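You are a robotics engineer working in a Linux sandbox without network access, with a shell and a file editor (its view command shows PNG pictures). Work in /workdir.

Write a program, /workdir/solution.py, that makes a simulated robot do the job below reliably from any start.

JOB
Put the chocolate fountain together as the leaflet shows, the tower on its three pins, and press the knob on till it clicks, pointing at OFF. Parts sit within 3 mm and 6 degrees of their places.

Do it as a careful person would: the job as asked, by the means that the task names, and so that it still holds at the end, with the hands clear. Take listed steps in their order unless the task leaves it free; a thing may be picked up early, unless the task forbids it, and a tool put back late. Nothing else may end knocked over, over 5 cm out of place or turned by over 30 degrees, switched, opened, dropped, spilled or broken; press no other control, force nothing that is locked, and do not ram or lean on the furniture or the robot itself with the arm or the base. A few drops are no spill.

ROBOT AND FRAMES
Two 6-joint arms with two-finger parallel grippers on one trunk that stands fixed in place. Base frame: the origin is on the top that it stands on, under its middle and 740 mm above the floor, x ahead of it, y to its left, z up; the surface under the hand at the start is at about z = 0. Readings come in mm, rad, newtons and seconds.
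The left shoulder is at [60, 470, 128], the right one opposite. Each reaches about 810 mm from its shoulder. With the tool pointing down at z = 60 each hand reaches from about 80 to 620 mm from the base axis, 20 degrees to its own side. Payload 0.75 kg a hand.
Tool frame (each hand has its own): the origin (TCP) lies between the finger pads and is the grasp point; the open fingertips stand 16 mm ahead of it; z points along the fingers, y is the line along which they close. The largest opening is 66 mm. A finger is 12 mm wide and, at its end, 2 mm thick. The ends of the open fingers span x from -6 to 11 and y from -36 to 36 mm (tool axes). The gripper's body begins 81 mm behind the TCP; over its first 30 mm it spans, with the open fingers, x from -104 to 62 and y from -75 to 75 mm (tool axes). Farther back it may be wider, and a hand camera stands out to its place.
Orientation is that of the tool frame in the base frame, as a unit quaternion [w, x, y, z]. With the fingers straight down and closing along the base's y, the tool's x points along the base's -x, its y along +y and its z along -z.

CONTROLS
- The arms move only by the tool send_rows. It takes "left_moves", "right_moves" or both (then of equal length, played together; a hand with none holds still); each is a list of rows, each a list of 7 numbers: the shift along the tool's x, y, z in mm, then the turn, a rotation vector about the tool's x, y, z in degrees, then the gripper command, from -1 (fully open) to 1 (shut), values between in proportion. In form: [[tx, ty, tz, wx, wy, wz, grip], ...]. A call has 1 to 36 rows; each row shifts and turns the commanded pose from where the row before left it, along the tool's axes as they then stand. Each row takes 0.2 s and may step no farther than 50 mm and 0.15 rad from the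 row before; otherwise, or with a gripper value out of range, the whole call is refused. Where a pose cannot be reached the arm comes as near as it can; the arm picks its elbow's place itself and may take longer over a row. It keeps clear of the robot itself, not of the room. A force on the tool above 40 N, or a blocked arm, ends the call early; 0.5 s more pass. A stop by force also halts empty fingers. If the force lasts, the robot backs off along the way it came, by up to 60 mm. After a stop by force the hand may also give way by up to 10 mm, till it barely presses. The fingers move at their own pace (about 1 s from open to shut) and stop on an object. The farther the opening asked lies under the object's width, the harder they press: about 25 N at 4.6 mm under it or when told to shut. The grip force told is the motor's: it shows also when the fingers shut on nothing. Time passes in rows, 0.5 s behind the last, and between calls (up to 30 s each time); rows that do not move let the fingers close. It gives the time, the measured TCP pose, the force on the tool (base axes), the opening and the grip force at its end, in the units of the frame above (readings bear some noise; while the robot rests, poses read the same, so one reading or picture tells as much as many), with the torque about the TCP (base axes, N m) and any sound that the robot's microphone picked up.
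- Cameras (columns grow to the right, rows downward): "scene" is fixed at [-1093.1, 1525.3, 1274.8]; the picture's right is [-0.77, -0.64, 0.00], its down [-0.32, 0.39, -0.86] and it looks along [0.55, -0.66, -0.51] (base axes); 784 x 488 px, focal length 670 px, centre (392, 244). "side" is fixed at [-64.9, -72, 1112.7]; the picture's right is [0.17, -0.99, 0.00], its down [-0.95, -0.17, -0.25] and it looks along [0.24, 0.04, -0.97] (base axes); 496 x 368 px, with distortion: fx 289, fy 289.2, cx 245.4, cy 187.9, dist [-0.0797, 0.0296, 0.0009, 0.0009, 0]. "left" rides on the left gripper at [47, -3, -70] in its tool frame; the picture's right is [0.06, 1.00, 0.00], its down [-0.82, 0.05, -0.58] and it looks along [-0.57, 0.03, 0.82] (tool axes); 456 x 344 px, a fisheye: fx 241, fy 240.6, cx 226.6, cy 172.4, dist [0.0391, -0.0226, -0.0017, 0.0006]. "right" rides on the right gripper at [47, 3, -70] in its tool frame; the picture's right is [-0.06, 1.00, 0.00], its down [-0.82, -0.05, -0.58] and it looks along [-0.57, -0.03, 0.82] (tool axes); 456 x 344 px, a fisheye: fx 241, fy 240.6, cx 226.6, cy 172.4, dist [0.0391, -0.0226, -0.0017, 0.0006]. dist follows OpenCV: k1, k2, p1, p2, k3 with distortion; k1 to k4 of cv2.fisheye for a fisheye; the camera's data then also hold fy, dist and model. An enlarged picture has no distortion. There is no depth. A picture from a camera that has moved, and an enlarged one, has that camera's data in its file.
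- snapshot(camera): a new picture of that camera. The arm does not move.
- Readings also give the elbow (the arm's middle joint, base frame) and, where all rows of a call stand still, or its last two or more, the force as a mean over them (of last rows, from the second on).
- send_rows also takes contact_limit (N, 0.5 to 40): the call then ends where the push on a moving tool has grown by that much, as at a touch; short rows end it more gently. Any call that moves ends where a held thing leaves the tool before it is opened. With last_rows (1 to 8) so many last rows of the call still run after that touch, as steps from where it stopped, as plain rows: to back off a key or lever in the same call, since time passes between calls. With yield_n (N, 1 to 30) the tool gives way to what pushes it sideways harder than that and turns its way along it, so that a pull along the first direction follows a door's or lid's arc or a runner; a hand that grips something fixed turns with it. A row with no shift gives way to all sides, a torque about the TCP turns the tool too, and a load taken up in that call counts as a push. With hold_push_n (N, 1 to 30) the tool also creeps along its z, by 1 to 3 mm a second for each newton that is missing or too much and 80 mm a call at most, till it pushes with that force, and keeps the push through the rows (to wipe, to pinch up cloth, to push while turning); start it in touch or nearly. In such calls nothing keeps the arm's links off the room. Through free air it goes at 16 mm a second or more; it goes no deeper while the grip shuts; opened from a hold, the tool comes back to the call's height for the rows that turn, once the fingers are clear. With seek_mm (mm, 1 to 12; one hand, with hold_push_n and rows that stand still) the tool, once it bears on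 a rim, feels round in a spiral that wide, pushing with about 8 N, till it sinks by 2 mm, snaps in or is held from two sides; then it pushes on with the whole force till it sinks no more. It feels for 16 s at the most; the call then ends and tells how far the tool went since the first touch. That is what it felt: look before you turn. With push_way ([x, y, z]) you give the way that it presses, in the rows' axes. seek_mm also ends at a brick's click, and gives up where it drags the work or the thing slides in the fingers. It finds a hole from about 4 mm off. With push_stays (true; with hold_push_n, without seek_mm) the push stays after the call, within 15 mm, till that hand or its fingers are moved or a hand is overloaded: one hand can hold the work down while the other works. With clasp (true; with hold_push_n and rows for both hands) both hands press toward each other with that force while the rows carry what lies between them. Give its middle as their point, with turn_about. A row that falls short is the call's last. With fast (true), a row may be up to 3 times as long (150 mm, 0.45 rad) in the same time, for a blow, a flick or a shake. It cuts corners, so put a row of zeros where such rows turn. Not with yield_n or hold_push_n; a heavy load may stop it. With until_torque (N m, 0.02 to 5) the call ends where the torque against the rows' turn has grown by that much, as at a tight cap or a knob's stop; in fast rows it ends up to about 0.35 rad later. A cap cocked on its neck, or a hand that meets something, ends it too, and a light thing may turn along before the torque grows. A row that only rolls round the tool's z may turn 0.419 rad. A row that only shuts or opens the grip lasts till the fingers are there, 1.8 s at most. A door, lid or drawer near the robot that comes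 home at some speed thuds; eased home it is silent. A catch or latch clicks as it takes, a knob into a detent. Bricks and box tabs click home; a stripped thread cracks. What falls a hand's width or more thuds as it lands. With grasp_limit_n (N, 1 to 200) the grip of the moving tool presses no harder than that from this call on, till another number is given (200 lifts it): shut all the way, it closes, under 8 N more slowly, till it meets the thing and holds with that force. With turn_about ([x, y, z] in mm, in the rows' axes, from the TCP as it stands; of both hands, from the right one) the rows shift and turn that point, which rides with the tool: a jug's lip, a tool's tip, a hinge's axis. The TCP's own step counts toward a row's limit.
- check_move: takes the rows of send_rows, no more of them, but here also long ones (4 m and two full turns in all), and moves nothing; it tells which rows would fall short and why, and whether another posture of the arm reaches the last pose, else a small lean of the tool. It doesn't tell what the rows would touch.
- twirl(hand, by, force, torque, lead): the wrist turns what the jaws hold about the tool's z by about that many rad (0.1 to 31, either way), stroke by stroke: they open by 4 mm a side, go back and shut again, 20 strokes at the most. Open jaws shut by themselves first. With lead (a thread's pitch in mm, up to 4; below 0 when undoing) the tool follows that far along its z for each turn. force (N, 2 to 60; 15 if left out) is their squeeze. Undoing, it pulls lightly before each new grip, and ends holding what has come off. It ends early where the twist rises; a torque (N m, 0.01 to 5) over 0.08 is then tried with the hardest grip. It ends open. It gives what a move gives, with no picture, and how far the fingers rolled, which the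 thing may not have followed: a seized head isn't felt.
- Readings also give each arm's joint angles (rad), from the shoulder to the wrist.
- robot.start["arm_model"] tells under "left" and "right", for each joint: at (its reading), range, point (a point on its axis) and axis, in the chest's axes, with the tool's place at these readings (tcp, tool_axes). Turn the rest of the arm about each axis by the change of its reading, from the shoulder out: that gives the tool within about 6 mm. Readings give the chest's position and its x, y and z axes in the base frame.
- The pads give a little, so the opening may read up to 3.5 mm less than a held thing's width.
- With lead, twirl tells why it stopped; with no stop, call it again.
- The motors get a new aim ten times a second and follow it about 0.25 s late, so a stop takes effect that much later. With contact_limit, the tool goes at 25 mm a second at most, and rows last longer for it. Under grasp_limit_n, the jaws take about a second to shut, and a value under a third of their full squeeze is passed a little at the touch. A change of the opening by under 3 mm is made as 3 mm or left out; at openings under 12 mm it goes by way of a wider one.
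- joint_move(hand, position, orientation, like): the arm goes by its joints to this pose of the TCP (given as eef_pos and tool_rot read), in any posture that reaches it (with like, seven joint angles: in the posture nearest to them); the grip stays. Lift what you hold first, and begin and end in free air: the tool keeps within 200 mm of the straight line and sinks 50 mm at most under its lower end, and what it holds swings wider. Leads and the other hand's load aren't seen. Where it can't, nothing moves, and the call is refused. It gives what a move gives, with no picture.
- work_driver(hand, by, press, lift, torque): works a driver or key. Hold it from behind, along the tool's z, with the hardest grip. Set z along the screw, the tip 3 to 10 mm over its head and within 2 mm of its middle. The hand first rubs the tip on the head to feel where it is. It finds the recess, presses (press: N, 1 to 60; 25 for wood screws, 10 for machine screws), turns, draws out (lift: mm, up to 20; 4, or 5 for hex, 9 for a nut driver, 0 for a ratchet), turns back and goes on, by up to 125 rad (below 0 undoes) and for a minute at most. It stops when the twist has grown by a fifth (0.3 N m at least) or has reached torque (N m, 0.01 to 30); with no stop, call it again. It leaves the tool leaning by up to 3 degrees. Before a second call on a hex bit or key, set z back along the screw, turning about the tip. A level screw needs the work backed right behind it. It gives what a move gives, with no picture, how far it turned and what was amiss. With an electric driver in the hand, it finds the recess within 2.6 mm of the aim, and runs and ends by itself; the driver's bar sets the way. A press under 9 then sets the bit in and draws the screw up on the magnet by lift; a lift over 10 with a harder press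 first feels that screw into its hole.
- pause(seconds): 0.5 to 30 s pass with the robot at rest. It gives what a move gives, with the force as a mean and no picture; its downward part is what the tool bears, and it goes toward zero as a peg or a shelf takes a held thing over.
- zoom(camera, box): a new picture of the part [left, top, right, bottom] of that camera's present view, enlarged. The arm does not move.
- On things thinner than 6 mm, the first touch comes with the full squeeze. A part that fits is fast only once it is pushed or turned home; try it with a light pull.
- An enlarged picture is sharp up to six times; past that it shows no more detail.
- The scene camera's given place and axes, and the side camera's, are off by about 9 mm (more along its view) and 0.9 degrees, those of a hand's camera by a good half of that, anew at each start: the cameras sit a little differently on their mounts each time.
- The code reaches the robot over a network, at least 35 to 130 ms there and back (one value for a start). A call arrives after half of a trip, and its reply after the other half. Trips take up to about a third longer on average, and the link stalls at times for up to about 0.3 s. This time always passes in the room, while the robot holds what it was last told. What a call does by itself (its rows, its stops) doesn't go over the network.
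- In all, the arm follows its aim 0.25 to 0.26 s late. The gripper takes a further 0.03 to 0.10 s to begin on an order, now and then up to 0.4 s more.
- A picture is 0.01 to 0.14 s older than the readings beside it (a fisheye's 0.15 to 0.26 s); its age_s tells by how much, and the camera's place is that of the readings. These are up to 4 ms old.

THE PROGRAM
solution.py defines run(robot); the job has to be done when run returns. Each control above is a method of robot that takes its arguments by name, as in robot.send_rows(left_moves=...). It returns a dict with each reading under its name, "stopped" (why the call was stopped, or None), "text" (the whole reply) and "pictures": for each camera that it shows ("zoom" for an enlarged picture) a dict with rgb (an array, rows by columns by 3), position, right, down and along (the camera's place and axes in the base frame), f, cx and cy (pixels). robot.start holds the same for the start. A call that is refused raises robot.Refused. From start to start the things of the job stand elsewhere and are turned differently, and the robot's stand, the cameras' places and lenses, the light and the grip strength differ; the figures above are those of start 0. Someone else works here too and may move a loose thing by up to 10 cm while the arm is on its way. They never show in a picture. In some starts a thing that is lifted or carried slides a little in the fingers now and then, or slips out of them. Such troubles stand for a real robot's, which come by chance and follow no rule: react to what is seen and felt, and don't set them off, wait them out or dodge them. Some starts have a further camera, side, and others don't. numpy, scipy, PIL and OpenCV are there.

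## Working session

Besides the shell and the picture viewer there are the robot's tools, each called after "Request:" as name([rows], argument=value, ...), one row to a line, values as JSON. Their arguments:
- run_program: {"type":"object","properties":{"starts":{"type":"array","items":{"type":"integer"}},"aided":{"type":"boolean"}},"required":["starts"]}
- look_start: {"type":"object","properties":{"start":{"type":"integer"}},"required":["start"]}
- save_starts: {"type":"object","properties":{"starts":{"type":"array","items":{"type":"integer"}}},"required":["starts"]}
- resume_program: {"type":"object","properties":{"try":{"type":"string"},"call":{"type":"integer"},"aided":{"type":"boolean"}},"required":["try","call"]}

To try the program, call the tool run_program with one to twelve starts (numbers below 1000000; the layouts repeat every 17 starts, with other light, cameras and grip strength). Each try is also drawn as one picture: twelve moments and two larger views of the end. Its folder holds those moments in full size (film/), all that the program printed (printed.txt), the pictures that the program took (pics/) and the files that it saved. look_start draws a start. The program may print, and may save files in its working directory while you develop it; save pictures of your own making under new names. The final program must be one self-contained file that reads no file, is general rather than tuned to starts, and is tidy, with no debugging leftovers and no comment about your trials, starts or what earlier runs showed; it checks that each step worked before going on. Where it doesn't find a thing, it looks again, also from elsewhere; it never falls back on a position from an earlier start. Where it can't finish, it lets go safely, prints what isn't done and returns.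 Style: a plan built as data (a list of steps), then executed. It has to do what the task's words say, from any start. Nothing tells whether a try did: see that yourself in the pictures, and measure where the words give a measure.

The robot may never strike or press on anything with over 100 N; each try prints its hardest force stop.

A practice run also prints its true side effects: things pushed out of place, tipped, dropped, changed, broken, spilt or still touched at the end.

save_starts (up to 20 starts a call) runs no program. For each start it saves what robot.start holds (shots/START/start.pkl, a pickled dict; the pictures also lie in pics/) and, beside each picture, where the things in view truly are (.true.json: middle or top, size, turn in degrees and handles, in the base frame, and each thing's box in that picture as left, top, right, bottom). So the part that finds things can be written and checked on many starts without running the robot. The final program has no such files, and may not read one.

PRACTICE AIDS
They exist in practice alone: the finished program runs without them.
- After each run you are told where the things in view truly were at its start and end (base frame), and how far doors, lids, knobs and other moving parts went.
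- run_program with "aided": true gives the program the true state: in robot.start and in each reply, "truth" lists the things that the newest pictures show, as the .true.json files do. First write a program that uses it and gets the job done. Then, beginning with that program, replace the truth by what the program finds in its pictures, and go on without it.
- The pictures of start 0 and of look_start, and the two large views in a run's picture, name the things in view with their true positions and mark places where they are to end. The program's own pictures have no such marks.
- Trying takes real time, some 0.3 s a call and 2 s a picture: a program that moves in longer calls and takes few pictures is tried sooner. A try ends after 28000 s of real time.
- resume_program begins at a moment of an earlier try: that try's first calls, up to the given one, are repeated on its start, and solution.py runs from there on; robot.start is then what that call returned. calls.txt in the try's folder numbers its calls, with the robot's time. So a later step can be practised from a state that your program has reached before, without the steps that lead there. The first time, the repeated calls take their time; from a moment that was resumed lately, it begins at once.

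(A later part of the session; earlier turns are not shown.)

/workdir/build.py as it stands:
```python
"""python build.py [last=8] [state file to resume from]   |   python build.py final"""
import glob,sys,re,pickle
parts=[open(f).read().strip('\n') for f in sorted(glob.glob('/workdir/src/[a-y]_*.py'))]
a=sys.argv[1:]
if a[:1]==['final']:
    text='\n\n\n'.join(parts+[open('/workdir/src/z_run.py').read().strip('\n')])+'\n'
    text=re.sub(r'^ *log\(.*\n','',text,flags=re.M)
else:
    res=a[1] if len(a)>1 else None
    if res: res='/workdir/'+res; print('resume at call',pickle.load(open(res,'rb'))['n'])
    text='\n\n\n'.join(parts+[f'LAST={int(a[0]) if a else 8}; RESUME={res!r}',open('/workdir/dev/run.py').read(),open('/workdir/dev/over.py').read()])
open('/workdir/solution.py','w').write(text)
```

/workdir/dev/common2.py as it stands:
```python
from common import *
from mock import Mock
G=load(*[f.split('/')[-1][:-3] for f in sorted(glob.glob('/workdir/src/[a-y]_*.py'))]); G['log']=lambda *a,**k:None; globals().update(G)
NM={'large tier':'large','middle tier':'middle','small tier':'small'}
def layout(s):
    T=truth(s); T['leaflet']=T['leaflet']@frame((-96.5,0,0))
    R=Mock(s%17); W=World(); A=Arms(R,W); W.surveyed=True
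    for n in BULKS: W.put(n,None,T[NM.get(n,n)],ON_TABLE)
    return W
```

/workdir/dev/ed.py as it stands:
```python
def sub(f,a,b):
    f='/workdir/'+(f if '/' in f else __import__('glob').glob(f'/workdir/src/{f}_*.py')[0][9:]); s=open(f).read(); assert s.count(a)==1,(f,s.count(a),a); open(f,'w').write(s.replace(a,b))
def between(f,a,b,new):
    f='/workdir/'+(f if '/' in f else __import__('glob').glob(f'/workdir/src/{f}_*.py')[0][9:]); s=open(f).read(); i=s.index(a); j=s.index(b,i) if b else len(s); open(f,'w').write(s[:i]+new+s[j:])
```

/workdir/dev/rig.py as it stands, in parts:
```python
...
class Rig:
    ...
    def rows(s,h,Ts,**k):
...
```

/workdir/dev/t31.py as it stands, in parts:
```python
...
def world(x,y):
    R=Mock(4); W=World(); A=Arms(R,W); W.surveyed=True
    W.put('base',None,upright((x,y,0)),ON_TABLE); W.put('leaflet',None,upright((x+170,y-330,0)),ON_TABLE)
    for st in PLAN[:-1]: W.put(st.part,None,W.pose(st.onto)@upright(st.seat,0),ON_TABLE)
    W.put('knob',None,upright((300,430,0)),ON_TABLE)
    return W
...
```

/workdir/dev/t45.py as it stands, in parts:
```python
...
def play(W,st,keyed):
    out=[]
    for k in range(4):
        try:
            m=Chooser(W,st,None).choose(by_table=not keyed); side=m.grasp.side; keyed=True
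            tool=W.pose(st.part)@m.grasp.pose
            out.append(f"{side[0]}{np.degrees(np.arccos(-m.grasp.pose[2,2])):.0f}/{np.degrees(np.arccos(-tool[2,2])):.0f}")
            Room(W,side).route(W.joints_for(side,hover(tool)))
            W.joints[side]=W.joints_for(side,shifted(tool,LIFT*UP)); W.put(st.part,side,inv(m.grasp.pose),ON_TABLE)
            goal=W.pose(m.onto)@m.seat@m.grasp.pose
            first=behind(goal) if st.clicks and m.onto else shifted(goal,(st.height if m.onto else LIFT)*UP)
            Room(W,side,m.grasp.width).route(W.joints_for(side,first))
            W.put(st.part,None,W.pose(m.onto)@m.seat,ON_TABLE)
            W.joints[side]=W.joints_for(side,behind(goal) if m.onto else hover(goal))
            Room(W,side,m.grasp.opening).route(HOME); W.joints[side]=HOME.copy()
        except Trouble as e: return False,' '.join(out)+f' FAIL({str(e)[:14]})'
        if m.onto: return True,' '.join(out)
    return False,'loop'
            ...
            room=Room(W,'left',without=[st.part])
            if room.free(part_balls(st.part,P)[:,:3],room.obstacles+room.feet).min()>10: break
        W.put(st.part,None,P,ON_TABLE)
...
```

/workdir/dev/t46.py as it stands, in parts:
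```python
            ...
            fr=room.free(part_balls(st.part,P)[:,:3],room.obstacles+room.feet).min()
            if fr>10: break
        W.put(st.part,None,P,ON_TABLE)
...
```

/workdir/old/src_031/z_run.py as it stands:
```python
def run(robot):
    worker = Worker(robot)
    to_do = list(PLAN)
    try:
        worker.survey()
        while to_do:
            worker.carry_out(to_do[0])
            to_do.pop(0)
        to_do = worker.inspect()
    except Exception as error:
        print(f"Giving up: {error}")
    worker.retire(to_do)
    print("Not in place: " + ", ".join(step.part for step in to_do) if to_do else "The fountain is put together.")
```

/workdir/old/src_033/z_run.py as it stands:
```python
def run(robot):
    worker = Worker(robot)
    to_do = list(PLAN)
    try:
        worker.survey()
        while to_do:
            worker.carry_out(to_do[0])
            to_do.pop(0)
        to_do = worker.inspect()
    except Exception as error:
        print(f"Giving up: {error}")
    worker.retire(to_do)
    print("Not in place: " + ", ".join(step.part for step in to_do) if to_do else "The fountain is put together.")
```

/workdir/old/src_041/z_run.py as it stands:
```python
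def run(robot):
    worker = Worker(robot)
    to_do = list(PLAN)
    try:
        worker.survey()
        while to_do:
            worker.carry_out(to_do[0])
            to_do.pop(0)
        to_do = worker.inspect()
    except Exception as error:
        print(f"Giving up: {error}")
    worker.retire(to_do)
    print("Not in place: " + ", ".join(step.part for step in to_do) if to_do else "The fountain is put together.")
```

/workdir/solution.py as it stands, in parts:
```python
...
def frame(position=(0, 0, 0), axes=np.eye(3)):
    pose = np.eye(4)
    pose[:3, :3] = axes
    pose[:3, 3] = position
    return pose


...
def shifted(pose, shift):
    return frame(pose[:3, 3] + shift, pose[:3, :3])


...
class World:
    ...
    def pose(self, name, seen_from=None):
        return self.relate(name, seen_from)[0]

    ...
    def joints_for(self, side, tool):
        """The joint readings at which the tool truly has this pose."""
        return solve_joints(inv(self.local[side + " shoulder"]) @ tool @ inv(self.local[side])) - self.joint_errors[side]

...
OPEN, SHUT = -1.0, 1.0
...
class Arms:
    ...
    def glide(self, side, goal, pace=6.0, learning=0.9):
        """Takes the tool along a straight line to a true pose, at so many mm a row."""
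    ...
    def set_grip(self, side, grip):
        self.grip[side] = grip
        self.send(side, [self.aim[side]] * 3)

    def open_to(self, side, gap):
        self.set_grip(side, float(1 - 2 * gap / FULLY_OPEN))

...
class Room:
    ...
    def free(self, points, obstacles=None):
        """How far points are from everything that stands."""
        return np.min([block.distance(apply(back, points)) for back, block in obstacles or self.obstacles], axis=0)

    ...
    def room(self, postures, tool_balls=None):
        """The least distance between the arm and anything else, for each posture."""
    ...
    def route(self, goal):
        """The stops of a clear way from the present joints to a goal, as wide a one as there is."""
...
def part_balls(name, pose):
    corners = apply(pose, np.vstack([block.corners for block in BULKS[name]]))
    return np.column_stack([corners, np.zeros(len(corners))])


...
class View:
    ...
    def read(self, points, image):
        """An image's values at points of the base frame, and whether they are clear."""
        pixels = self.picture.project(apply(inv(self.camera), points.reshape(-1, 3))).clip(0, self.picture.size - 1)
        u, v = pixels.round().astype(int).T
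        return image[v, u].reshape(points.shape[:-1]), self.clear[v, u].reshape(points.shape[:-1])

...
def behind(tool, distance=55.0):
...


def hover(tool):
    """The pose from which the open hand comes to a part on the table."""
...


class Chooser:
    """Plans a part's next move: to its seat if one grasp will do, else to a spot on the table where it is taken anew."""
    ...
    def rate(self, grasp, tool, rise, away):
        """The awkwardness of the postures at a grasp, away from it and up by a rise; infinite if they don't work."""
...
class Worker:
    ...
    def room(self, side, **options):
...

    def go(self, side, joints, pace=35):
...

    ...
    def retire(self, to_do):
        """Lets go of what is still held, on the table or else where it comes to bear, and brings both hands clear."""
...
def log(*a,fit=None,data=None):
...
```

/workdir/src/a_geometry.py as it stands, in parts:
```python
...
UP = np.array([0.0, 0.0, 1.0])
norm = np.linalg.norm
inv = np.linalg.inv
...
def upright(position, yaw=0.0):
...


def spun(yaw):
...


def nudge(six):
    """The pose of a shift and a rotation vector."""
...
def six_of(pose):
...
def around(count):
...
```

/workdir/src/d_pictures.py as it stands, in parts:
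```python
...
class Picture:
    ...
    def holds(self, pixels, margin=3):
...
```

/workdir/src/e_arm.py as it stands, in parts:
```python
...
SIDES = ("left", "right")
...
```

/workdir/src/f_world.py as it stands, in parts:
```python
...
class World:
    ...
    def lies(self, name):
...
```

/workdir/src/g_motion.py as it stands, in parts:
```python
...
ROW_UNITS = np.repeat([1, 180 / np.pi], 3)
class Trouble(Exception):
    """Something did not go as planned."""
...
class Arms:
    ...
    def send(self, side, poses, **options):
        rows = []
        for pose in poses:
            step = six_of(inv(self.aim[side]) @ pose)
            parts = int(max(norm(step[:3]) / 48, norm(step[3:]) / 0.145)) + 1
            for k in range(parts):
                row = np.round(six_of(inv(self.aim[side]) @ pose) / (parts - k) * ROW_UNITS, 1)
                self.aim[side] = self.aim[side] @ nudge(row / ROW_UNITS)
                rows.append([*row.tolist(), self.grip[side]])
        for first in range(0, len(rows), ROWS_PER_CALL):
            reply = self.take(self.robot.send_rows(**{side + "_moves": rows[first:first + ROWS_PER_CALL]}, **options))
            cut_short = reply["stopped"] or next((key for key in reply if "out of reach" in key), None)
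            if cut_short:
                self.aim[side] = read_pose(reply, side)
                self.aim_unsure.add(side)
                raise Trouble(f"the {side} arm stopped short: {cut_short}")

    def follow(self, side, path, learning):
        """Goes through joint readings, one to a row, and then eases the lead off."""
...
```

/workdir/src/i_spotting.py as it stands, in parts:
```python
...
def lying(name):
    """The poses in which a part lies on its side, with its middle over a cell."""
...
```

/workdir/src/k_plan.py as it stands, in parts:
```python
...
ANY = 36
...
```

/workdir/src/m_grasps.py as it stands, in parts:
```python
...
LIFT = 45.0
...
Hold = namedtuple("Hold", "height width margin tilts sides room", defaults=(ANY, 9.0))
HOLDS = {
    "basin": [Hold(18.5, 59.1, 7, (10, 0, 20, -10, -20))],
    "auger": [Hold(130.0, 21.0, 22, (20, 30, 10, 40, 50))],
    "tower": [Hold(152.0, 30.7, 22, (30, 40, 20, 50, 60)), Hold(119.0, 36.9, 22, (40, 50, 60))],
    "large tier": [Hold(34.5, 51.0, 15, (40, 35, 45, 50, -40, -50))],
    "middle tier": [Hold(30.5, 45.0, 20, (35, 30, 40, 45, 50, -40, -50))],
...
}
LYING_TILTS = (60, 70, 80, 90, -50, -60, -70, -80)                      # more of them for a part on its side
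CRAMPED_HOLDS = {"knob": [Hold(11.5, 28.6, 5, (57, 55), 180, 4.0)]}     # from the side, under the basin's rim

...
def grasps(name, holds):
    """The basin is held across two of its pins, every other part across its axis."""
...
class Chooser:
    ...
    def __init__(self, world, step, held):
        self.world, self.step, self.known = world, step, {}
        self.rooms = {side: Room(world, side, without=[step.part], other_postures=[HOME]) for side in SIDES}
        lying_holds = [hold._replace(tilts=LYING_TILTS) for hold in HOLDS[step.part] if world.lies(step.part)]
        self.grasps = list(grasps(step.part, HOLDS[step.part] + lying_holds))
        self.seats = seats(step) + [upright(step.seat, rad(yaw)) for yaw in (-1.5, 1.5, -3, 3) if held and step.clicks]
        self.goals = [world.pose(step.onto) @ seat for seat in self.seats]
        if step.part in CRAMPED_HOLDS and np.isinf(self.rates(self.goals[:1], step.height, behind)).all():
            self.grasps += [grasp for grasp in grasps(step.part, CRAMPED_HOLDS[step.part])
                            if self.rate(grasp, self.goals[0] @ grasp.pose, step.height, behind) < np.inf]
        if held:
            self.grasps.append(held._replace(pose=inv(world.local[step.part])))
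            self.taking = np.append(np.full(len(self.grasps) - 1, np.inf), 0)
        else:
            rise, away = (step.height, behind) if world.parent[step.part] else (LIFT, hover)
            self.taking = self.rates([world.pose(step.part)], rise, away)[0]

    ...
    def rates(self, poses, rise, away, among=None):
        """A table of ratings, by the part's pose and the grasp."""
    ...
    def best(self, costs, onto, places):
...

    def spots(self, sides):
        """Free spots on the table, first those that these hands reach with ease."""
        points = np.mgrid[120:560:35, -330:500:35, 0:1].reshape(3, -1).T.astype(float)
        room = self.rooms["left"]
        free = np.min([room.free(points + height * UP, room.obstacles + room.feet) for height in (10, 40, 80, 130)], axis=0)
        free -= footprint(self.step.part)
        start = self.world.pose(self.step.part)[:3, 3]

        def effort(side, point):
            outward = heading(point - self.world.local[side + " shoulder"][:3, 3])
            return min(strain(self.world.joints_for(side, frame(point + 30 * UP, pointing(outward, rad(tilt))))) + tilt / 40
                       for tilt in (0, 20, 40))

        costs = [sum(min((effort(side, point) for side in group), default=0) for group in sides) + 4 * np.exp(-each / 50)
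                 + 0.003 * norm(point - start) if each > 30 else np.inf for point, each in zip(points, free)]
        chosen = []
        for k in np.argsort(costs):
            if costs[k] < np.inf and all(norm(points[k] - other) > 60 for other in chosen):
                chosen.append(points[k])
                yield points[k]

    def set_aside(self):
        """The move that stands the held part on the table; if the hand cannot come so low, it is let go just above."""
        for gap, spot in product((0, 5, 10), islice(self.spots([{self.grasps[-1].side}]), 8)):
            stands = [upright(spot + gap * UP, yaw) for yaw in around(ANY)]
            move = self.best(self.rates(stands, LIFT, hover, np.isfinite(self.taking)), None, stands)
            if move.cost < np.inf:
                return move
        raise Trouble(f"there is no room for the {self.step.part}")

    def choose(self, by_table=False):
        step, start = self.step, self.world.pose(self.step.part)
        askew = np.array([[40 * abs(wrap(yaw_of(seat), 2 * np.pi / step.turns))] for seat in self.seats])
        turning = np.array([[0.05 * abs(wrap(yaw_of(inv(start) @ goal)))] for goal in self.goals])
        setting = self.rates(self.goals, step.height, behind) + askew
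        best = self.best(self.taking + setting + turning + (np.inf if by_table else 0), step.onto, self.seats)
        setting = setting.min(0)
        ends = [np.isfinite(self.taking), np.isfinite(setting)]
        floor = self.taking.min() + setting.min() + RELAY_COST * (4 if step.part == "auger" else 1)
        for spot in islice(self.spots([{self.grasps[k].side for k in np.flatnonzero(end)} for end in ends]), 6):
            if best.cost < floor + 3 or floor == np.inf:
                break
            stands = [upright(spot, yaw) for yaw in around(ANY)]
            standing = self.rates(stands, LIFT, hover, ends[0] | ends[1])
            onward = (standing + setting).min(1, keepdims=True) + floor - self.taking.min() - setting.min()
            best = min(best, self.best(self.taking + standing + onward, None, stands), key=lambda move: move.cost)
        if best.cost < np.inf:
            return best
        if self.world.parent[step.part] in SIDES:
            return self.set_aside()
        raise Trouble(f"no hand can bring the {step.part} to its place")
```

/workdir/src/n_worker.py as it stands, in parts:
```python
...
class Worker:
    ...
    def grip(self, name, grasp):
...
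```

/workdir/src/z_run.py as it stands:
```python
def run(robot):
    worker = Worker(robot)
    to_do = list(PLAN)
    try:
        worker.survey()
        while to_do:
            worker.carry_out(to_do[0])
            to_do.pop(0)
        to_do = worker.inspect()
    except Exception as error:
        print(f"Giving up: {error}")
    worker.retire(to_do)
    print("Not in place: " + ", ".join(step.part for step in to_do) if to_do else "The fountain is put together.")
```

```bash
cd /workdir/dev && python - <<'E'
from ed import *
between('m','LYING_TILTS = ','CRAMPED_HOLDS = ','''LYING_TILTS = (50, 60, 45, 70, 80, 90, -50, -60, -70, -80)
LYING_HOLDS = {name: [holds[0]._replace(tilts=LYING_TILTS)] for name, holds in HOLDS.items()}
LYING_HOLDS["auger"].insert(0, Hold(95.0, 21.0, 22, LYING_TILTS))       # near the middle, lest it swing
LYING_HOLDS["tower"].insert(0, Hold(81.0, 42.6, 20, LYING_TILTS))
''')
sub('m','''        lying_holds = [hold._replace(tilts=LYING_TILTS) for hold in HOLDS[step.part] if world.lies(step.part)]
        self.grasps = list(grasps(step.part, HOLDS[step.part] + lying_holds))
''','''        self.grasps = list(grasps(step.part, (LYING_HOLDS[step.part] if world.lies(step.part) else []) + HOLDS[step.part]))
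''')
between('m','    def set_aside(','    def choose(','''    def set_aside(self):
        """The move that stands the part on the table; if the hand cannot come so low, it is let go a little above."""
        usable = np.isfinite(self.taking)
        for gap, spot in product((0, 5, 10, 20, 30), islice(self.spots([self.sides(usable)]), 8)):
            stands = [upright(spot + gap * UP, yaw) for yaw in around(ANY)]
            move = self.best(self.taking + self.rates(stands, LIFT, hover, usable), None, stands)
            if move.cost < np.inf:
                return move
        raise Trouble(f"no hand can move the {self.step.part}")

''')
sub('m','''    def spots(self, sides):''','''    def sides(self, usable):
        return {self.grasps[k].side for k in np.flatnonzero(usable)}

    def spots(self, sides):''')
sub('m','''self.spots([{self.grasps[k].side for k in np.flatnonzero(end)} for end in ends])''','''self.spots([self.sides(end) for end in ends])''')
sub('m','''        if self.world.parent[step.part] in SIDES:
''','''        if self.world.parent[step.part] in SIDES or self.world.lies(step.part):
''')
E
sed -i 's/W.put(st.part,None,W.pose(m.onto)@m.seat,ON_TABLE)/S=W.pose(m.onto)@m.seat; out[-1]+=f"g{S[2,3]:.0f}"*bool(not m.onto and S[2,3]); S[2,3]*=bool(m.onto); W.put(st.part,None,S,ON_TABLE)/; s/\.min()>10: break/.min()>20: break/' t45.py
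(timeout 550 python t45.py 0 9 auger,tower,large,middle,small,crown,knob > /tmp/a.txt 2>&1 & timeout 550 python t45.py 9 17 auger,tower,large,middle,small,crown,knob > /tmp/b.txt 2>&1; wait); cat /tmp/a.txt /tmp/b.txt | sed 's/ FAIL(no hand can mo)//g'
```

```text
0 au-[]2s to-[]1s la+[r80/57]1s mi-[]1s sm-[]1s cr+[r60/14]1s kn+[l50/41 l15/15]4s
1 au-[]2s to+[l80/18 l30/30]2s la-[]1s mi+[r90/39]1s sm-[]1s cr+[l50/27]1s kn-[]1s
2 au+[l60/30]2s to+[l60/40 l30/30]2s la-[]1s mi-[]1s sm+[r80/52]1s cr+[r70/0]1s kn-[]5s
3 au+[l70/20]2s to+[l50/49 l30/30]2s la-[]2s mi+[r90/39]1s sm-[]1s cr+[r60/14]1s kn-[]1s
4 au-[]2s to-[]1s la-[]1s mi+[l90/41]1s sm+[r80/45]1s cr+[r60/14]1s kn+[l70/28g30 l25/25]6s
5 au+[l60/30]2s to+[l50/49 l30/30]2s la+[l80/57]1s mi-[]1s sm+[l90/34]1s cr+[r60/38]1s kn+[l50/41 l25/25]5s
6 au-[]2s to+[l60/38 l30/30]2s la-[]3s mi+[r80/49]1s sm+[l80/48]1s cr+[r60/10]1s kn+[l50/41 l25/25]5s
7 au-[]2s to+[l90/8 l30/30]2s la+[r80/61]1s mi+[r80/49]1s sm-[]1s cr+[r60/14]1s kn+[l50/40 l25/25]5s
8 au+[l80/14]1s to+[l50/49 l40/40]2s la+[r80/54]1s mi+[r90/41]1s sm+[r90/35]1s cr+[r50/20]1s kn+[l50/40 l10/10]4s
9 au+[l90/0]1s to+[l60/38 l30/30]2s la-[]1s mi+[r90/41]1s sm+[r80/44]1s cr+[r80/22]1s kn-[]5s
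10 au+[l90/0 l20/20]3s to+[l60/38 l30/30]2s la+[r80/57]1s mi-[]1s sm+[r90/34]1s cr+[r50/20]1s kn-[]4s
11 au+[l90/0]3s to+[l50/49 l30/30]2s la+[r80/55]1s mi+[r90/48]1s sm-[]1s cr+[r60/29]1s kn+[l50/40 l25/25]5s
12 au-[]1s to+[l90/31 l30/30]2s la+[l80/61]1s mi+[r80/49]1s sm+[l90/34]1s cr+[r60/10]1s kn+[l50/44g5 l15/15]6s
13 au-[]2s to+[l50/48 l30/30]2s la+[r80/54]1s mi-[]1s sm+[r80/44]1s cr+[r60/14]1s kn-[]6s
14 au+[l90/10 l20/20]2s to+[l50/48 l30/30]2s la+[r80/54]1s mi-[]1s sm+[r80/44]1s cr-[]1s kn+[l70/20g30 l25/25]7s
15 au-[]2s to+[l80/44 l30/30]2s la-[]1s mi+[r90/41]1s sm+[l90/34]1s cr+[r60/29]1s kn-[]1s
16 au-[]1s to+[l60/38 l30/30]2s la+[r80/55]1s mi-[]1s sm+[r90/34]1s cr+[r60/10]1s kn+[l70/22g30 l15/15]6s
```

```bash
cd /workdir/dev && sed -i 's/if fr>10: break/if fr>20: break/; s/,.set.,sorted.*if st.part not in ROLLING else ..,dict/,dict/' t46.py && python t46.py 0 24 auger; python t46.py 0 14 knob; python t46.py 0 14 middle
```

```text
0 auger [453. 195.] head -160 free -5 take [] {'lroom': 67, 'rj2': 67}
1 auger [336. 136.] head 110 free -22 take [] {'lroom': 51, 'rj2': 65, 'lj4': 4, 'lj3': 6, 'lj5': 6, 'rj4': 2}
4 auger [494. 176.] head -130 free -22 take [] {'lroom': 67, 'rj2': 53, 'rj5': 6, 'rroom': 7, 'rj4': 1}
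6 auger [373. 166.] head 130 free -22 take [] {'lj4': 15, 'rj2': 67, 'lroom': 35, 'lj5': 16, 'lj3': 1}
7 auger [417. 164.] head 30 free -22 take [] {'lroom': 56, 'rj2': 62, 'lj2': 11, 'rj4': 5}
12 auger [452. 263.] head -50 free 22 take [] {'lj4': 22, 'rj2': 67, 'lj2': 14, 'lroom': 26, 'lj5': 5}
13 auger [489. 290.] head 30 free -5 take [] {'lj2': 28, 'rj2': 62, 'lroom': 37, 'rj4': 5, 'lj4': 2}
15 auger [559. 113.] head -160 free 23 take [] {'lroom': 53, 'rj2': 60, 'lj2': 14, 'rroom': 6, 'rj1': 1}
16 auger [553. 196.] head -120 free 23 take [] {'lj2': 34, 'rj2': 66, 'lroom': 33, 'rj1': 1}
17 auger [364. 125.] head 80 free -22 take [] {'lroom': 67, 'rj2': 52, 'rj4': 15}
18 auger [426. 205.] head 20 free -22 take [] {'lroom': 48, 'rj2': 65, 'lj2': 16, 'lj4': 3, 'rj4': 2}
23 auger [551. 122.] head -110 free -5 take [] {'lj2': 64, 'rj2': 55, 'lroom': 3, 'rroom': 12}
0 knob [264. 230.] head -70 free 78 take ['l90'] {'lroom': 27, 'rj2': 32, 'rroom': 3, 'lj5': 7, 'lj4': 2, 'rj1': 1}
1 knob [236. 228.] head -70 free 22 take [] {'lroom': 28, 'rj2': 27, 'rroom': 8, 'lj5': 8, 'rj1': 1}
3 knob [ 82. 189.] head -50 free 48 take ['l90'] {'lroom': 13, 'rj0': 21, 'lj0': 20, 'rj2': 14, 'lj5': 3, 'rroom': 1}
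8 knob [136. 168.] head -130 free 101 take ['l-80', 'l90'] {'lj0': 35, 'rj0': 28, 'rj2': 8, 'lok': 1}
10 knob [172. 243.] head 180 free 40 take ['l-80', 'l80', 'l90'] {'lj0': 30, 'rj0': 21, 'rj2': 15, 'lok': 6}
2 middle tier [550. 128.] head 160 free 36 take [] {'lj3': 4, 'rj2': 17, 'lroom': 10, 'lj4': 2, 'lj5': 1}
5 middle tier [402. -10.] head 100 free 51 take [] {'lroom': 14, 'rj4': 7, 'rj2': 10, 'lj5': 2, 'lj4': 1}
8 middle tier [ 390. -141.] head 80 free 38 take [] {'lroom': 12, 'rj4': 11, 'lj2': 4, 'rj2': 5, 'rroom': 1, 'lj1': 1}
12 middle tier [425. -24.] head 60 free 61 take [] {'lroom': 11, 'rj4': 16, 'lj2': 6, 'rj2': 1}
13 middle tier [524.  91.] head 90 free 22 take [] {'lroom': 16, 'rj4': 7, 'rj2': 10, 'lj2': 1}
```

```bash
cd /workdir/dev && cat > over_topple.py <<'E'
_lift=Worker.lift; DONE=set(); TOPPLE={'auger','tower','middle tier','small tier','crown','knob'}
def lift(self,step):
    _lift(self,step)
    name=step.part
    if name not in TOPPLE or name in DONE: return
    DONE.add(name); side=self.grasp.side; W=self.world
    c=Chooser(W,step,self.grasp); g=c.grasps[-1]; room=c.rooms[side]
    rng=np.random.default_rng(int(abs(W.pose(name)[0,3])*1000)); found=None
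    spots=list(islice(c.spots([{side}]),6))
    for h in (5,20,35,50,70,90,120):
        opts=[frame(s+h*UP)@r@spun(y) for s in spots for r in lying(name)[::2] for y in around(8)]
        for i in rng.permutation(len(opts)):
            P=opts[i]; T=P@g.pose
            if abs(T[2,1])>0.5: continue
            if c.rate(g,T,20,hover)<np.inf and room.free(part_balls(name,shifted(P,-h*UP))[:,:3],room.obstacles+room.feet).min()>25:
                try: room2=self.room(side); room2.route(W.joints_for(side,shifted(T,20*UP)))
                except Trouble: continue
                found=T; break
        if found is not None: break
    else: return log('INJECT none',name)
    log('INJECT',name,h,P[:3,3],P[:3,2])
    self.go(side,W.joints_for(side,shifted(found,20*UP)),25); self.arms.glide(side,found)
    self.arms.open_to(side,66); self.arms.glide(side,behind(found,35)); self.arms.glide(side,hover(found)); self.arms.set_grip(side,SHUT)
    raise Trouble('toppled')
Worker.lift=lift
_carry=Worker.carry_out
def carry_out(self,step):
    try: _carry(self,step)
    except (Trouble,LookupError) as e:
        print('FAILED',step.part,e); log('FAILED',step.part,e)
        if step.part=='tower': raise
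        self.retire([step])
Worker.carry_out=carry_out
E
cp over_topple.py over.py; cd ..; python build.py; python -m pyflakes solution.py 2>/dev/null | head; python -c "import ast;ast.parse(open('/workdir/solution.py').read())"
```

```text
(no output)
```

Request:
run_program(starts=[600])

```text
start 600: the program ran to its end; ended at 271 s after 157 calls; force stops 0; side effects: none; picture: runs/042_start600/film.png
truly, at the start (base frame, mm): fountain basin middle [263.0, 432.0, 17.0], turned -55.0 degrees; fountain auger middle [520.0, 287.0, 92.0], turned -75.0 degrees; fountain tower middle [485.0, 465.0, 83.0], turned -117.0 degrees; large fountain tier middle [291.0, -9.0, 19.0], turned -83.0 degrees; middle fountain tier middle [437.0, -29.0, 17.0], turned -96.0 degrees; small fountain tier middle [250.0, -164.0, 15.0], turned -123.0 degrees; fountain crown middle [417.0, -172.0, 14.0], turned -37.0 degrees; fountain knob middle [193.0, 195.0, 9.0], turned -65.0 degrees; fountain base middle [373.0, 150.0, 45.0], turned -90.0 degrees; auger stand middle [520.0, 287.0, 13.0], turned -75.0 degrees; leaflet middle [655.0, -208.0, 133.0], turned -97.0 degrees
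truly, at the end (base frame, mm): fountain basin middle [410.0, 150.0, 79.0], turned -90.0 degrees; fountain auger middle [333.0, 430.0, 11.0], turned 31.0 degrees; fountain tower middle [485.0, 465.0, 83.0], turned -117.0 degrees; large fountain tier middle [291.0, -9.0, 19.0], turned -83.0 degrees; middle fountain tier middle [437.0, -29.0, 17.0], turned -96.0 degrees; small fountain tier middle [250.0, -164.0, 15.0], turned -123.0 degrees; fountain crown middle [417.0, -172.0, 14.0], turned -37.0 degrees; fountain knob middle [193.0, 195.0, 9.0], turned -65.0 degrees
basin: the left arm stopped short: stopped in row 7 (left hand): the held thing left the tool; the commanded pose is now the measured one
auger: -1.0030349013657056 is not a number from -1 to 1
auger: -1.0030349013657056 is not a number from -1 to 1
auger: -1.0030349013657056 is not a number from -1 to 1
auger: -1.0030349013657056 is not a number from -1 to 1
auger: -1.0030349013657056 is not a number from -1 to 1
auger: -1.0030349013657056 is not a number from -1 to 1
auger: -1.0030349013657056 is not a number from -1 to 1
auger: -1.0030349013657056 is not a number from -1 to 1
auger: -1.0030349013657056 is not a number from -1 to 1
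auger: -1.0030349013657056 is not a number from -1 to 1
auger: -1.0030349013657056 is not a number from -1 to 1
auger: -1.0030349013657056 is not a number from -1 to 1
FAILED auger the auger does not come to its place
tower: -1.0030349013657056 is not a number from -1 to 1
tower: the left arm stopped short: left hand out of reach, approached as far as the arm can
tower: the left arm stopped short: left hand out of reach, approached as far as the arm can
tower: the left arm stopped short: left hand out of reach, approached as far as the arm can
tower: the left arm stopped short: left hand out of reach, approached as far as the arm can
tower: the left arm stopped short: left hand out of reach, approached as far as the arm can
tower: the left arm stopped short: left hand out of reach, approached as far as the arm can
tower: the left arm stopped short: left hand out of reach, approached as far as the arm can
tower: the left arm stopped short: left hand out of reach, approached as far as the arm can
tower: the left arm stopped short: left hand out of reach, approached as far as the arm can
tower: the left arm stopped short: left hand out of reach, approached as far as the arm can
tower: the left arm stopped short: left hand out of reach, approached as far as the arm can
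FAILED tower the tower does not come to its place
<run_path>.Trouble: the tower does not come to its place
NOT DONE ['tower', 'large tier', 'middle tier', 'small tier', 'crown', 'knob']
```

```bash
cd /workdir; grep -v '^[0-9]* \. ' runs/042_start600/log.txt | sed -n '/INJECT/,$p' | cut -c1-260 | awk 'NR<6 || NR>28' | head -30; tail -25 runs/042_start600/calls.txt | cut -c1-200
```

```text
96 INJECT auger 70 [371.   368.99  81.22] [-0.5   0.87  0.  ]
99 TROUBLE -1.0030349013657056 is not a number from -1 to 1
100 TROUBLE -1.0030349013657056 is not a number from -1 to 1
101 TROUBLE -1.0030349013657056 is not a number from -1 to 1
102 TROUBLE -1.0030349013657056 is not a number from -1 to 1
125 TROUBLE the left arm stopped short: left hand out of reach, approached as far as the arm can
127 REPLY send_rows {'left hand out of reach, approached as far as the arm can': 'row 5 (row 5: joint 4, 6 at its end (1 is at the shoulder); short by 11.0 mm and 0.07 rad)'}
127 TROUBLE the left arm stopped short: left hand out of reach, approached as far as the arm can
129 REPLY send_rows {'left hand out of reach, approached as far as the arm can': 'row 3 (row 3: joint 4, 6 at its end (1 is at the shoulder); short by 9.0 mm and 0.052 rad)'}
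129 TROUBLE the left arm stopped short: left hand out of reach, approached as far as the arm can
131 REPLY send_rows {'left hand out of reach, approached as far as the arm can': 'row 3 (row 3: joint 4, 6 at its end (1 is at the shoulder); short by 8.0 mm and 0.052 rad)'}
131 TROUBLE the left arm stopped short: left hand out of reach, approached as far as the arm can
133 REPLY send_rows {'left hand out of reach, approached as far as the arm can': 'row 3 (row 3: joint 4, 6 at its end (1 is at the shoulder); short by 7.0 mm and 0.052 rad)'}
133 TROUBLE the left arm stopped short: left hand out of reach, approached as far as the arm can
135 REPLY send_rows {'left hand out of reach, approached as far as the arm can': 'row 3 (row 3: joint 4, 6 at its end (1 is at the shoulder); short by 6.0 mm and 0.052 rad)'}
135 TROUBLE the left arm stopped short: left hand out of reach, approached as far as the arm can
135 FAILED tower the tower does not come to its place
135 Traceback (most recent call last):
  File "solution.py", line 2086, in run
    todo=PLAN[k:]; DEV['part']=PLAN[k].part; dump(w,k); w.carry_out(PLAN[k]); log('RESULT',PLAN[k].part,*w.off_seat(PLAN[k]))
                                                        ~~~~~~~~~~~^^^^^^^^^
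  File "solution.py", line 2123, in carry_out
    try: _carry(self,step)
         ~~~~~~^^^^^^^^^^^
  File "solution.py", line 1990, in carry_out
    raise Trouble(f"the {step.part} does not come to its place")
<run_path>.Trouble: the tower does not come to its place

137 REPLY send_rows {'left hand out of reach, approached as far as the arm can': 'row 3 (row 3: joint 4, 6 at its end (1 is at the shoulder); short by 7.0 mm and 0.052 rad)'}
139 REPLY send_rows {'left hand out of reach, approached as far as the arm can': 'row 3 (row 3: joint 4, 6 at its end (1 is at the shoulder); short by 6.0 mm and 0.052 rad)'}
115 237.4 s send_rows
116 238.3 s joint_move
117 240.8 s send_rows
118 241.6 s joint_move
119 244.7 s send_rows
120 245.5 s joint_move
121 251.5 s send_rows
122 252.3 s joint_move
123 254.1 s send_rows
124 254.9 s joint_move
125 256.5 s send_rows
126 257.3 s joint_move
127 258.9 s send_rows
128 259.7 s joint_move
129 260.9 s send_rows
130 261.8 s joint_move
131 262.9 s send_rows
132 263.8 s joint_move
133 265.1 s send_rows
134 265.9 s joint_move
135 267.1 s send_rows
136 267.9 s joint_move
137 269.0 s send_rows
138 269.8 s joint_move
139 271.0 s send_rows
```

View /workdir/runs/042_start600/film.png

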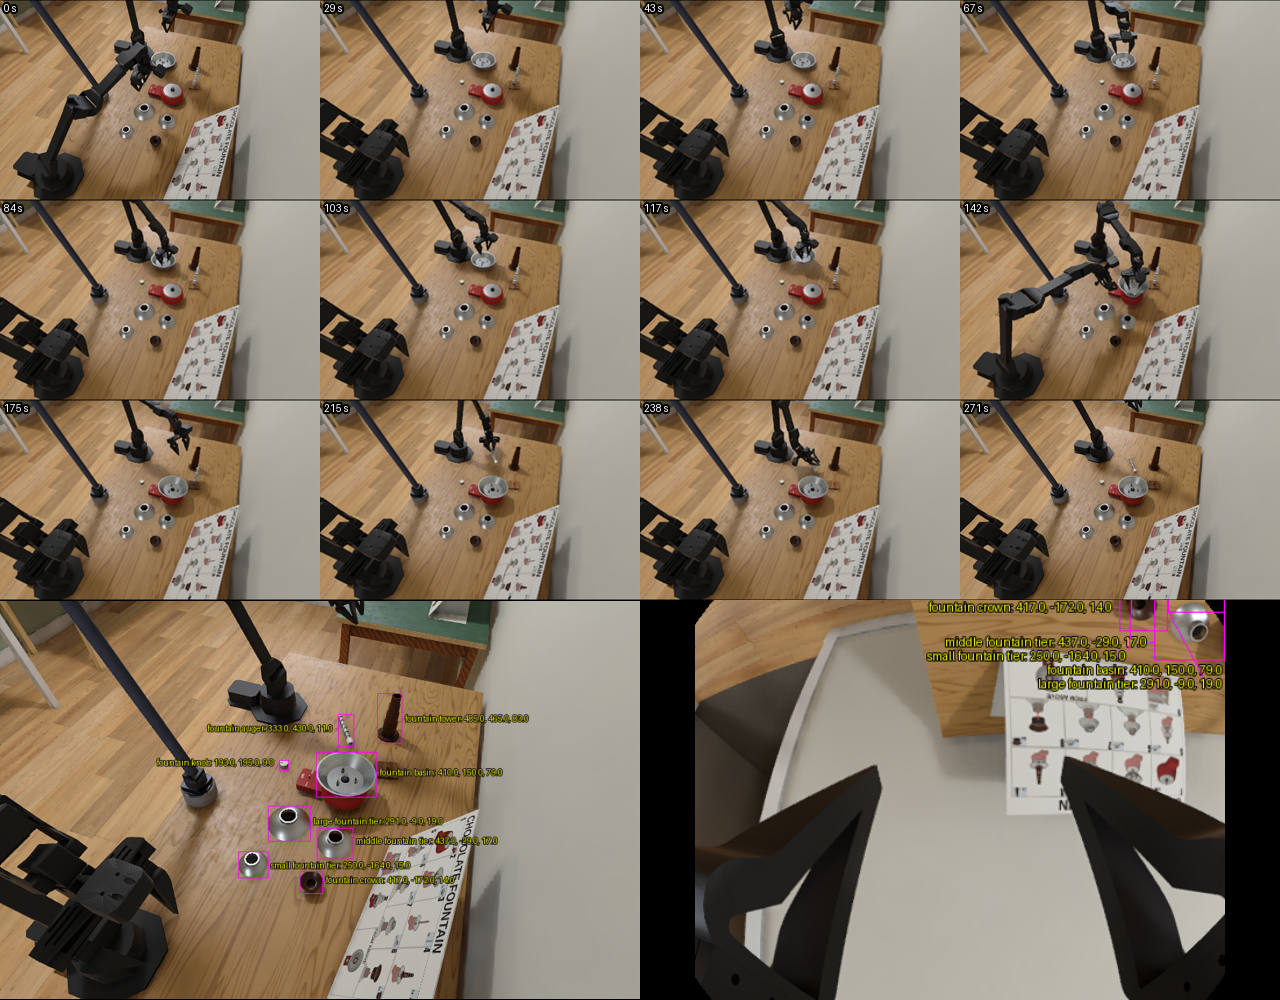

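```bash
cd /workdir/dev && python - <<'E'
from ed import *
between('g','        rows = []\n        for pose in poses:','        for first in range(0','''        rows, aim = [], self.aim[side]
        for pose in poses:
            step = six_of(inv(aim) @ pose)
            parts = int(max(norm(step[:3]) / 48, norm(step[3:]) / 0.145)) + 1
            for k in range(parts):
                row = np.round(six_of(inv(aim) @ pose) / (parts - k) * ROW_UNITS, 1)
                aim = aim @ nudge(row / ROW_UNITS)
                rows.append([*row.tolist(), self.grip[side]])
''')
sub('g','''stopped short: {cut_short}")
''','''stopped short: {cut_short}")
        self.aim[side] = aim
''')
E
sed -i 's/open_to(side,66)/open_to(side,65)/' over_topple.py; cp over_topple.py over.py; cd ..; python build.py 8 runs/042_start600/state1.pkl
```

```text
resume at call 82
```

Request:
resume_program(try="042_start600", call=82)

```text
start 600: the program ran to its end; ended at 1797 s after 691 calls; force stops 0; side effects: none; picture: runs/043_start600/film.png
truly, at the start (base frame, mm): fountain basin middle [263.0, 432.0, 17.0], turned -55.0 degrees; fountain auger middle [520.0, 287.0, 92.0], turned -75.0 degrees; fountain tower middle [485.0, 465.0, 83.0], turned -117.0 degrees; large fountain tier middle [291.0, -9.0, 19.0], turned -83.0 degrees; middle fountain tier middle [437.0, -29.0, 17.0], turned -96.0 degrees; small fountain tier middle [250.0, -164.0, 15.0], turned -123.0 degrees; fountain crown middle [417.0, -172.0, 14.0], turned -37.0 degrees; fountain knob middle [193.0, 195.0, 9.0], turned -65.0 degrees; fountain base middle [373.0, 150.0, 45.0], turned -90.0 degrees; auger stand middle [520.0, 287.0, 13.0], turned -75.0 degrees; leaflet middle [655.0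, -208.0, 133.0], turned -97.0 degrees
truly, at the end (base frame, mm): fountain basin middle [410.0, 150.0, 79.0], turned -90.0 degrees; fountain auger middle [410.0, 150.0, 152.0], turned 178.0 degrees; fountain tower middle [410.0, 150.0, 157.0], turned 150.0 degrees; large fountain tier middle [410.0, 150.0, 131.0], turned -84.0 degrees; middle fountain tier middle [478.0, 396.0, 17.0], turned 147.0 degrees; small fountain tier middle [410.0, 150.0, 207.0], turned -84.0 degrees; fountain crown middle [410.0, 150.0, 242.0], turned -26.0 degrees; fountain knob middle [544.0, 471.0, 9.0], turned -128.0 degrees
auger: toppled
tower: toppled
middle tier: toppled
middle tier: the left arm stopped short: left hand out of reach, approached as far as the arm can
middle tier: the left arm stopped short: left hand out of reach, approached as far as the arm can
middle tier: the left arm stopped short: left hand out of reach, approached as far as the arm can
middle tier: the left arm stopped short: left hand out of reach, approached as far as the arm can
middle tier: the left arm stopped short: left hand out of reach, approached as far as the arm can
middle tier: the left arm stopped short: left hand out of reach, approached as far as the arm can
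middle tier: the left arm stopped short: left hand out of reach, approached as far as the arm can
middle tier: the left arm stopped short: left hand out of reach, approached as far as the arm can
middle tier: the left arm stopped short: left hand out of reach, approached as far as the arm can
middle tier: the left arm stopped short: left hand out of reach, approached as far as the arm can
middle tier: the left arm stopped short: left hand out of reach, approached as far as the arm can
FAILED middle tier the middle tier does not come to its place
crown: toppled
crown: the crown is not where it was
crown: the crown is not where it was
crown: the crown is not where it was
knob: toppled
knob: the left arm cannot reach along its line
knob: the knob does not go home
knob: the knob does not go home
knob: the knob does not go home
knob: the knob does not go home
knob: the knob does not go home
knob: the knob does not go home
knob: the left arm cannot reach along its line
knob: the left arm cannot reach along its line
knob: the left arm cannot reach along its line
knob: the left arm cannot reach along its line
FAILED knob the knob does not come to its place
NOT DONE ['middle tier', 'knob']
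```

```bash
cd /workdir; grep -v '^[0-9]* \. ' runs/043_start600/log.txt | grep -E "INJECT|LOST|spot|move|TROUBLE|turn |gap|RESULT|STATE|SWINGS|SLID|FAILED|REPLY" | cut -c1-190 | awk '{k=$2 $3 $4 $5 $6; if(k!=p) print; p=k}' | head -120
```

```text
82 STATE 1 t 0 cpu 0.36
86 turn auger left [0.57 0.76 0.76 0.56 0.52 0.5  0.49 0.51 0.51 0.54 0.55 0.45 0.47 0.41 0.4  0.34 0.3  0.31 0.32 0.31 0.33 0.33 0.32 0.31 0.36 0.4  0.43 0.49 0.53 0.54 0.54 0.51 0.47 0.49 
86 move auger left 0.05 base [ 0.  0. 72.] [ 0.31 -0.15 -0.94]
95 gap auger 20.00 21.00
97 INJECT auger 70 [309.24 219.25  81.22] [-0.17  0.98  0.  ]
104 TROUBLE toppled
105 LOST auger [301.97 271.08 123.47] 0.00
111 turn auger left [0.28 0.29 0.28 0.29 0.29 0.28 0.3  0.31 0.26 0.25 0.26 0.28 0.29 0.24 0.29 0.29 0.3  0.24 0.27 0.29 0.3  0.27 0.3  0.3  0.28 0.27 0.28 0.27 0.29 0.26 0.26 0.26 0.27 0.26
116 turn auger right [0.21 0.24 0.22 0.22 0.22 0.23 0.24 0.23 0.22 0.23 0.24 0.21 0.2  0.2  0.18 0.2  0.17 0.18 0.18 0.18 0.2  0.18 0.17 0.17 0.2  0.16 0.16 0.16 0.21 0.14 0.18 0.22 0.22 0.2
120 spot auger standing 0.72 [279.28 352.68  12.  ] [0. 0. 1.]
123 turn auger left [0.27 0.24 0.26 0.23 0.24 0.2  0.16 0.18 0.19 0.22 0.25 0.18 0.18 0.19 0.2  0.18 0.2  0.18 0.24 0.18 0.23 0.21 0.18 0.13 0.18 0.17 0.22 0.26 0.21 0.23 0.17 0.2  0.24 0.15
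128 turn auger right [0.14 0.08 0.15 0.18 0.17 0.16 0.13 0.09 0.17 0.19 0.17 0.15 0.17 0.14 0.13 0.15 0.13 0.13 0.13 0.16 0.12 0.12 0.06 0.14 0.14 0.15 0.16 0.13 0.15 0.16 0.17 0.13 0.13 0.1
128 spot auger lying 0.72 [308.31 207.3   11.22] [-0.17  0.98  0.  ]
133 turn auger left [0.76 0.78 0.79 0.8  0.78 0.78 0.76 0.75 0.72 0.73 0.73 0.73 0.72 0.72 0.69 0.67 0.7  0.69 0.68 0.68 0.67 0.67 0.68 0.67 0.68 0.67 0.67 0.68 0.67 0.7  0.71 0.7  0.7  0.7 
133 move auger left 5.54 base [ 0.  0. 72.] [ 0.06 -0.34 -0.94]
142 gap auger 20.30 21.00
163 RESULT auger [0.04 0.05 0.69] 0.05 3.93
163 STATE 2 t 374.90 cpu 17.15
167 turn tower left [-0.06 -0.08  0.15 -0.1   0.18  0.17  0.13  0.78 -0.22  0.83  0.81  0.78] 34 0.83 93.36 #34
167 move tower left 0.66 basin [ 0.   0.  11.9] [ 0.2  -0.46 -0.86]
178 gap tower 29.90 30.70
180 INJECT tower 50 [449.43 393.15  90.95] [-0.17  0.97 -0.15]
187 TROUBLE toppled
188 LOST tower [449.42 444.35 133.61] 0.00
197 spot tower standing 0.16 [514.87 442.2    0.  ] [0. 0. 1.]
197 spot tower lying 0.73 [529.11 421.55  40.95] [-0.49  0.86 -0.15]
199 move tower left 6.28 None [540. 440.   0.] [ 0.34 -0.67 -0.66]
207 gap tower 42.10 42.60
220 turn tower left [ 0.16 -0.01  0.23  0.22  0.24  0.16  0.21  0.83  0.84  0.83 -0.06  0.18] 32 0.84 83.40 #52
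220 move tower left 0.54 basin [ 0.   0.  11.9] [ 0.45 -0.23 -0.86]
228 gap tower 29.90 30.70
268 RESULT tower [-0.52  0.39 -0.18] 0.29 0.41
268 STATE 3 t 583.40 cpu 26.60
268 move large tier left 1.96 tower [ 0.   0.  38.1] [ 0.37 -0.44 -0.82]
280 gap large tier 50.20 51.00
312 RESULT large tier [-0.22 -0.26 -0.08] 0.16 0.00
312 STATE 4 t 659.40 cpu 30.09
312 move middle tier left 1.40 tower [ 0.  0. 80.] [ 0.57 -0.   -0.82]
325 gap middle tier 43.70 45.00
327 INJECT middle tier 120 [550.05 448.44 161.82] [-0.59 -0.5  -0.64]
334 TROUBLE toppled
335 LOST middle tier [507.77 414.36 182.04] 0.00
343 spot middle tier standing 0.46 [504.38 416.9    0.  ] [0. 0. 1.]
347 spot middle tier lying 0.77 [484.66 410.08  41.82] [ 0.73  0.26 -0.64]
352 spot middle tier standing 0.31 [507.08 416.     0.  ] [0. 0. 1.]
352 spot middle tier lying 0.47 [482.74 409.15  41.82] [-0.73 -0.26 -0.64]
358 spot middle tier standing 0.33 [506.07 420.83   0.  ] [0. 0. 1.]
358 spot middle tier lying 0.44 [488.8  408.75  41.82] [ 0.26 -0.73 -0.64]
364 spot middle tier standing 0.27 [505.81 415.76   0.  ] [0. 0. 1.]
364 spot middle tier lying 0.41 [489.39 412.09  41.82] [ 0.    0.77 -0.64]
370 spot middle tier standing 0.30 [507.18 414.07   0.  ] [0. 0. 1.]
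370 spot middle tier lying 0.32 [486.68 411.51  41.82] [ 0.73  0.26 -0.64]
373 spot middle tier standing 0.30 [507.18 414.07   0.  ] [0. 0. 1.]
373 spot middle tier lying 0.53 [-98.44 466.78  41.82] [ 0.26  0.73 -0.64]
376 REPLY send_rows {'left hand out of reach, approached as far as the arm can': "row 8 (row 8: the arm would meet the robot's body; short by 2.0 mm and 0.052 rad)"}
376 TROUBLE the left arm stopped short: left hand out of reach, approached as far as the arm can
379 REPLY send_rows {'left hand out of reach, approached as far as the arm can': "row 8 (row 8: the arm would meet the robot's body; short by 2.0 mm and 0.052 rad)"}
379 TROUBLE the left arm stopped short: left hand out of reach, approached as far as the arm can
380 REPLY send_rows {'left hand out of reach, approached as far as the arm can': "row 1 (row 1: the arm would meet the robot's body; short by 3.0 mm and 0.035 rad)"}
380 TROUBLE the left arm stopped short: left hand out of reach, approached as far as the arm can
381 REPLY send_rows {'left hand out of reach, approached as far as the arm can': "row 3 (row 3: the arm would meet the robot's body; short by 3.0 mm and 0.07 rad)"}
381 TROUBLE the left arm stopped short: left hand out of reach, approached as far as the arm can
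382 REPLY send_rows {'left hand out of reach, approached as far as the arm can': "row 3 (row 3: the arm would meet the robot's body; short by 3.0 mm and 0.07 rad)"}
382 TROUBLE the left arm stopped short: left hand out of reach, approached as far as the arm can
383 REPLY send_rows {'left hand out of reach, approached as far as the arm can': "row 3 (row 3: the arm would meet the robot's body; short by 3.0 mm and 0.07 rad)"}
383 TROUBLE the left arm stopped short: left hand out of reach, approached as far as the arm can
384 REPLY send_rows {'left hand out of reach, approached as far as the arm can': "row 3 (row 3: the arm would meet the robot's body; short by 3.0 mm and 0.07 rad)"}
384 TROUBLE the left arm stopped short: left hand out of reach, approached as far as the arm can
385 REPLY send_rows {'left hand out of reach, approached as far as the arm can': "row 3 (row 3: the arm would meet the robot's body; short by 3.0 mm and 0.07 rad)"}
385 TROUBLE the left arm stopped short: left hand out of reach, approached as far as the arm can
386 REPLY send_rows {'left hand out of reach, approached as far as the arm can': "row 3 (row 3: the arm would meet the robot's body; short by 2.0 mm and 0.052 rad)"}
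386 TROUBLE the left arm stopped short: left hand out of reach, approached as far as the arm can
387 REPLY send_rows {'left hand out of reach, approached as far as the arm can': "row 3 (row 3: the arm would meet the robot's body; short by 2.0 mm and 0.052 rad)"}
387 TROUBLE the left arm stopped short: left hand out of reach, approached as far as the arm can
388 REPLY send_rows {'left hand out of reach, approached as far as the arm can': "row 3 (row 3: the arm would meet the robot's body; short by 3.0 mm and 0.07 rad)"}
388 TROUBLE the left arm stopped short: left hand out of reach, approached as far as the arm can
388 FAILED middle tier the middle tier does not come to its place
391 RESULT middle tier [ 525.92  281.79 -110.03] 129.46 0.00
391 STATE 5 t 868.30 cpu 46.72
391 move small tier left 1.69 tower [  0.   0. 118.] [ 0.   -0.42 -0.91]
403 gap small tier 38.00 39.00
405 INJECT none small tier
430 RESULT small tier [ 0.11 -0.29 -0.02] 0.17 0.00
430 STATE 6 t 937.10 cpu 49.90
430 move crown left 2.17 tower [  0.   0. 154.] [ 0.26 -0.72 -0.64]
442 gap crown 56.40 58.00
444 INJECT crown 5 [552.39 470.49  23.73] [-0.88  0.32  0.34]
452 TROUBLE toppled
453 LOST crown [538.33 491.39  97.82] 0.00
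461 spot crown standing 0.47 [535.34 475.25   0.  ] [0. 0. 1.]
465 spot crown lying 0.67 [525.58 460.51  18.73] [0.61 0.72 0.34]
470 spot crown standing 0.25 [507.81 325.     0.  ] [0. 0. 1.]
470 spot crown lying 0.42 [498.75 346.91  18.73] [ 0.16 -0.93  0.34]
476 spot crown standing 0.16 [504.44 332.77   0.  ] [0. 0. 1.]
476 spot crown lying 0.43 [531.48 456.56  18.73] [0.47 0.82 0.34]
482 spot crown standing 0.18 [510.92 331.63   0.  ] [0. 0. 1.]
482 spot crown lying 0.35 [522.12 473.66  18.73] [ 0.93 -0.16  0.34]
484 spot crown standing 0.18 [510.98 331.52   0.  ] [0. 0. 1.]
484 spot crown lying 0.36 [522.82 473.26  18.73] [ 0.93 -0.16  0.34]
486 spot crown standing 0.18 [510.98 331.52   0.  ] [0. 0. 1.]
486 spot crown lying 0.36 [522.82 473.26  18.73] [ 0.93 -0.16  0.34]
489 spot crown standing 0.18 [510.98 331.52   0.  ] [0. 0. 1.]
489 spot crown lying 0.36 [522.82 473.26  18.73] [ 0.93 -0.16  0.34]
491 spot crown standing 0.18 [510.98 331.52   0.  ] [0. 0. 1.]
491 spot crown lying 0.36 [522.82 473.26  18.73] [ 0.93 -0.16  0.34]
493 spot crown standing 0.18 [510.98 331.52   0.  ] [0. 0. 1.]
493 spot crown lying 0.36 [522.82 473.26  18.73] [ 0.93 -0.16  0.34]
501 spot crown standing 0.17 [513.21 331.38   0.  ] [0. 0. 1.]
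501 spot crown lying 0.40 [520.87 470.39  18.73] [0.94 0.   0.34]
508 spot crown standing 0.16 [505.38 336.3    0.  ] [0. 0. 1.]
508 spot crown lying 0.30 [460.42 418.92  18.73] [ 0.32 -0.88  0.34]
510 spot crown standing 0.15 [ -90.09 -440.22    0.  ] [0. 0. 1.]
510 spot crown lying 0.26 [513.53 477.65  18.73] [0.94 0.   0.34]
512 spot crown standing 0.15 [ -90.09 -440.22    0.  ] [0. 0. 1.]
512 spot crown lying 0.27 [513.2  478.07  18.73] [0.94 0.   0.34]
514 spot crown standing 0.16 [ -85.86 -437.27    0.  ] [0. 0. 1.]
514 spot crown lying 0.27 [513.2  478.07  18.73] [0.94 0.   0.34]
517 spot crown standing 0.16 [ -85.86 -437.27    0.  ] [0. 0. 1.]
517 spot crown lying 0.27 [513.2  478.07  18.73] [0.94 0.   0.34]
519 spot crown standing 0.16 [ -85.86 -437.27    0.  ] [0. 0. 1.]
```

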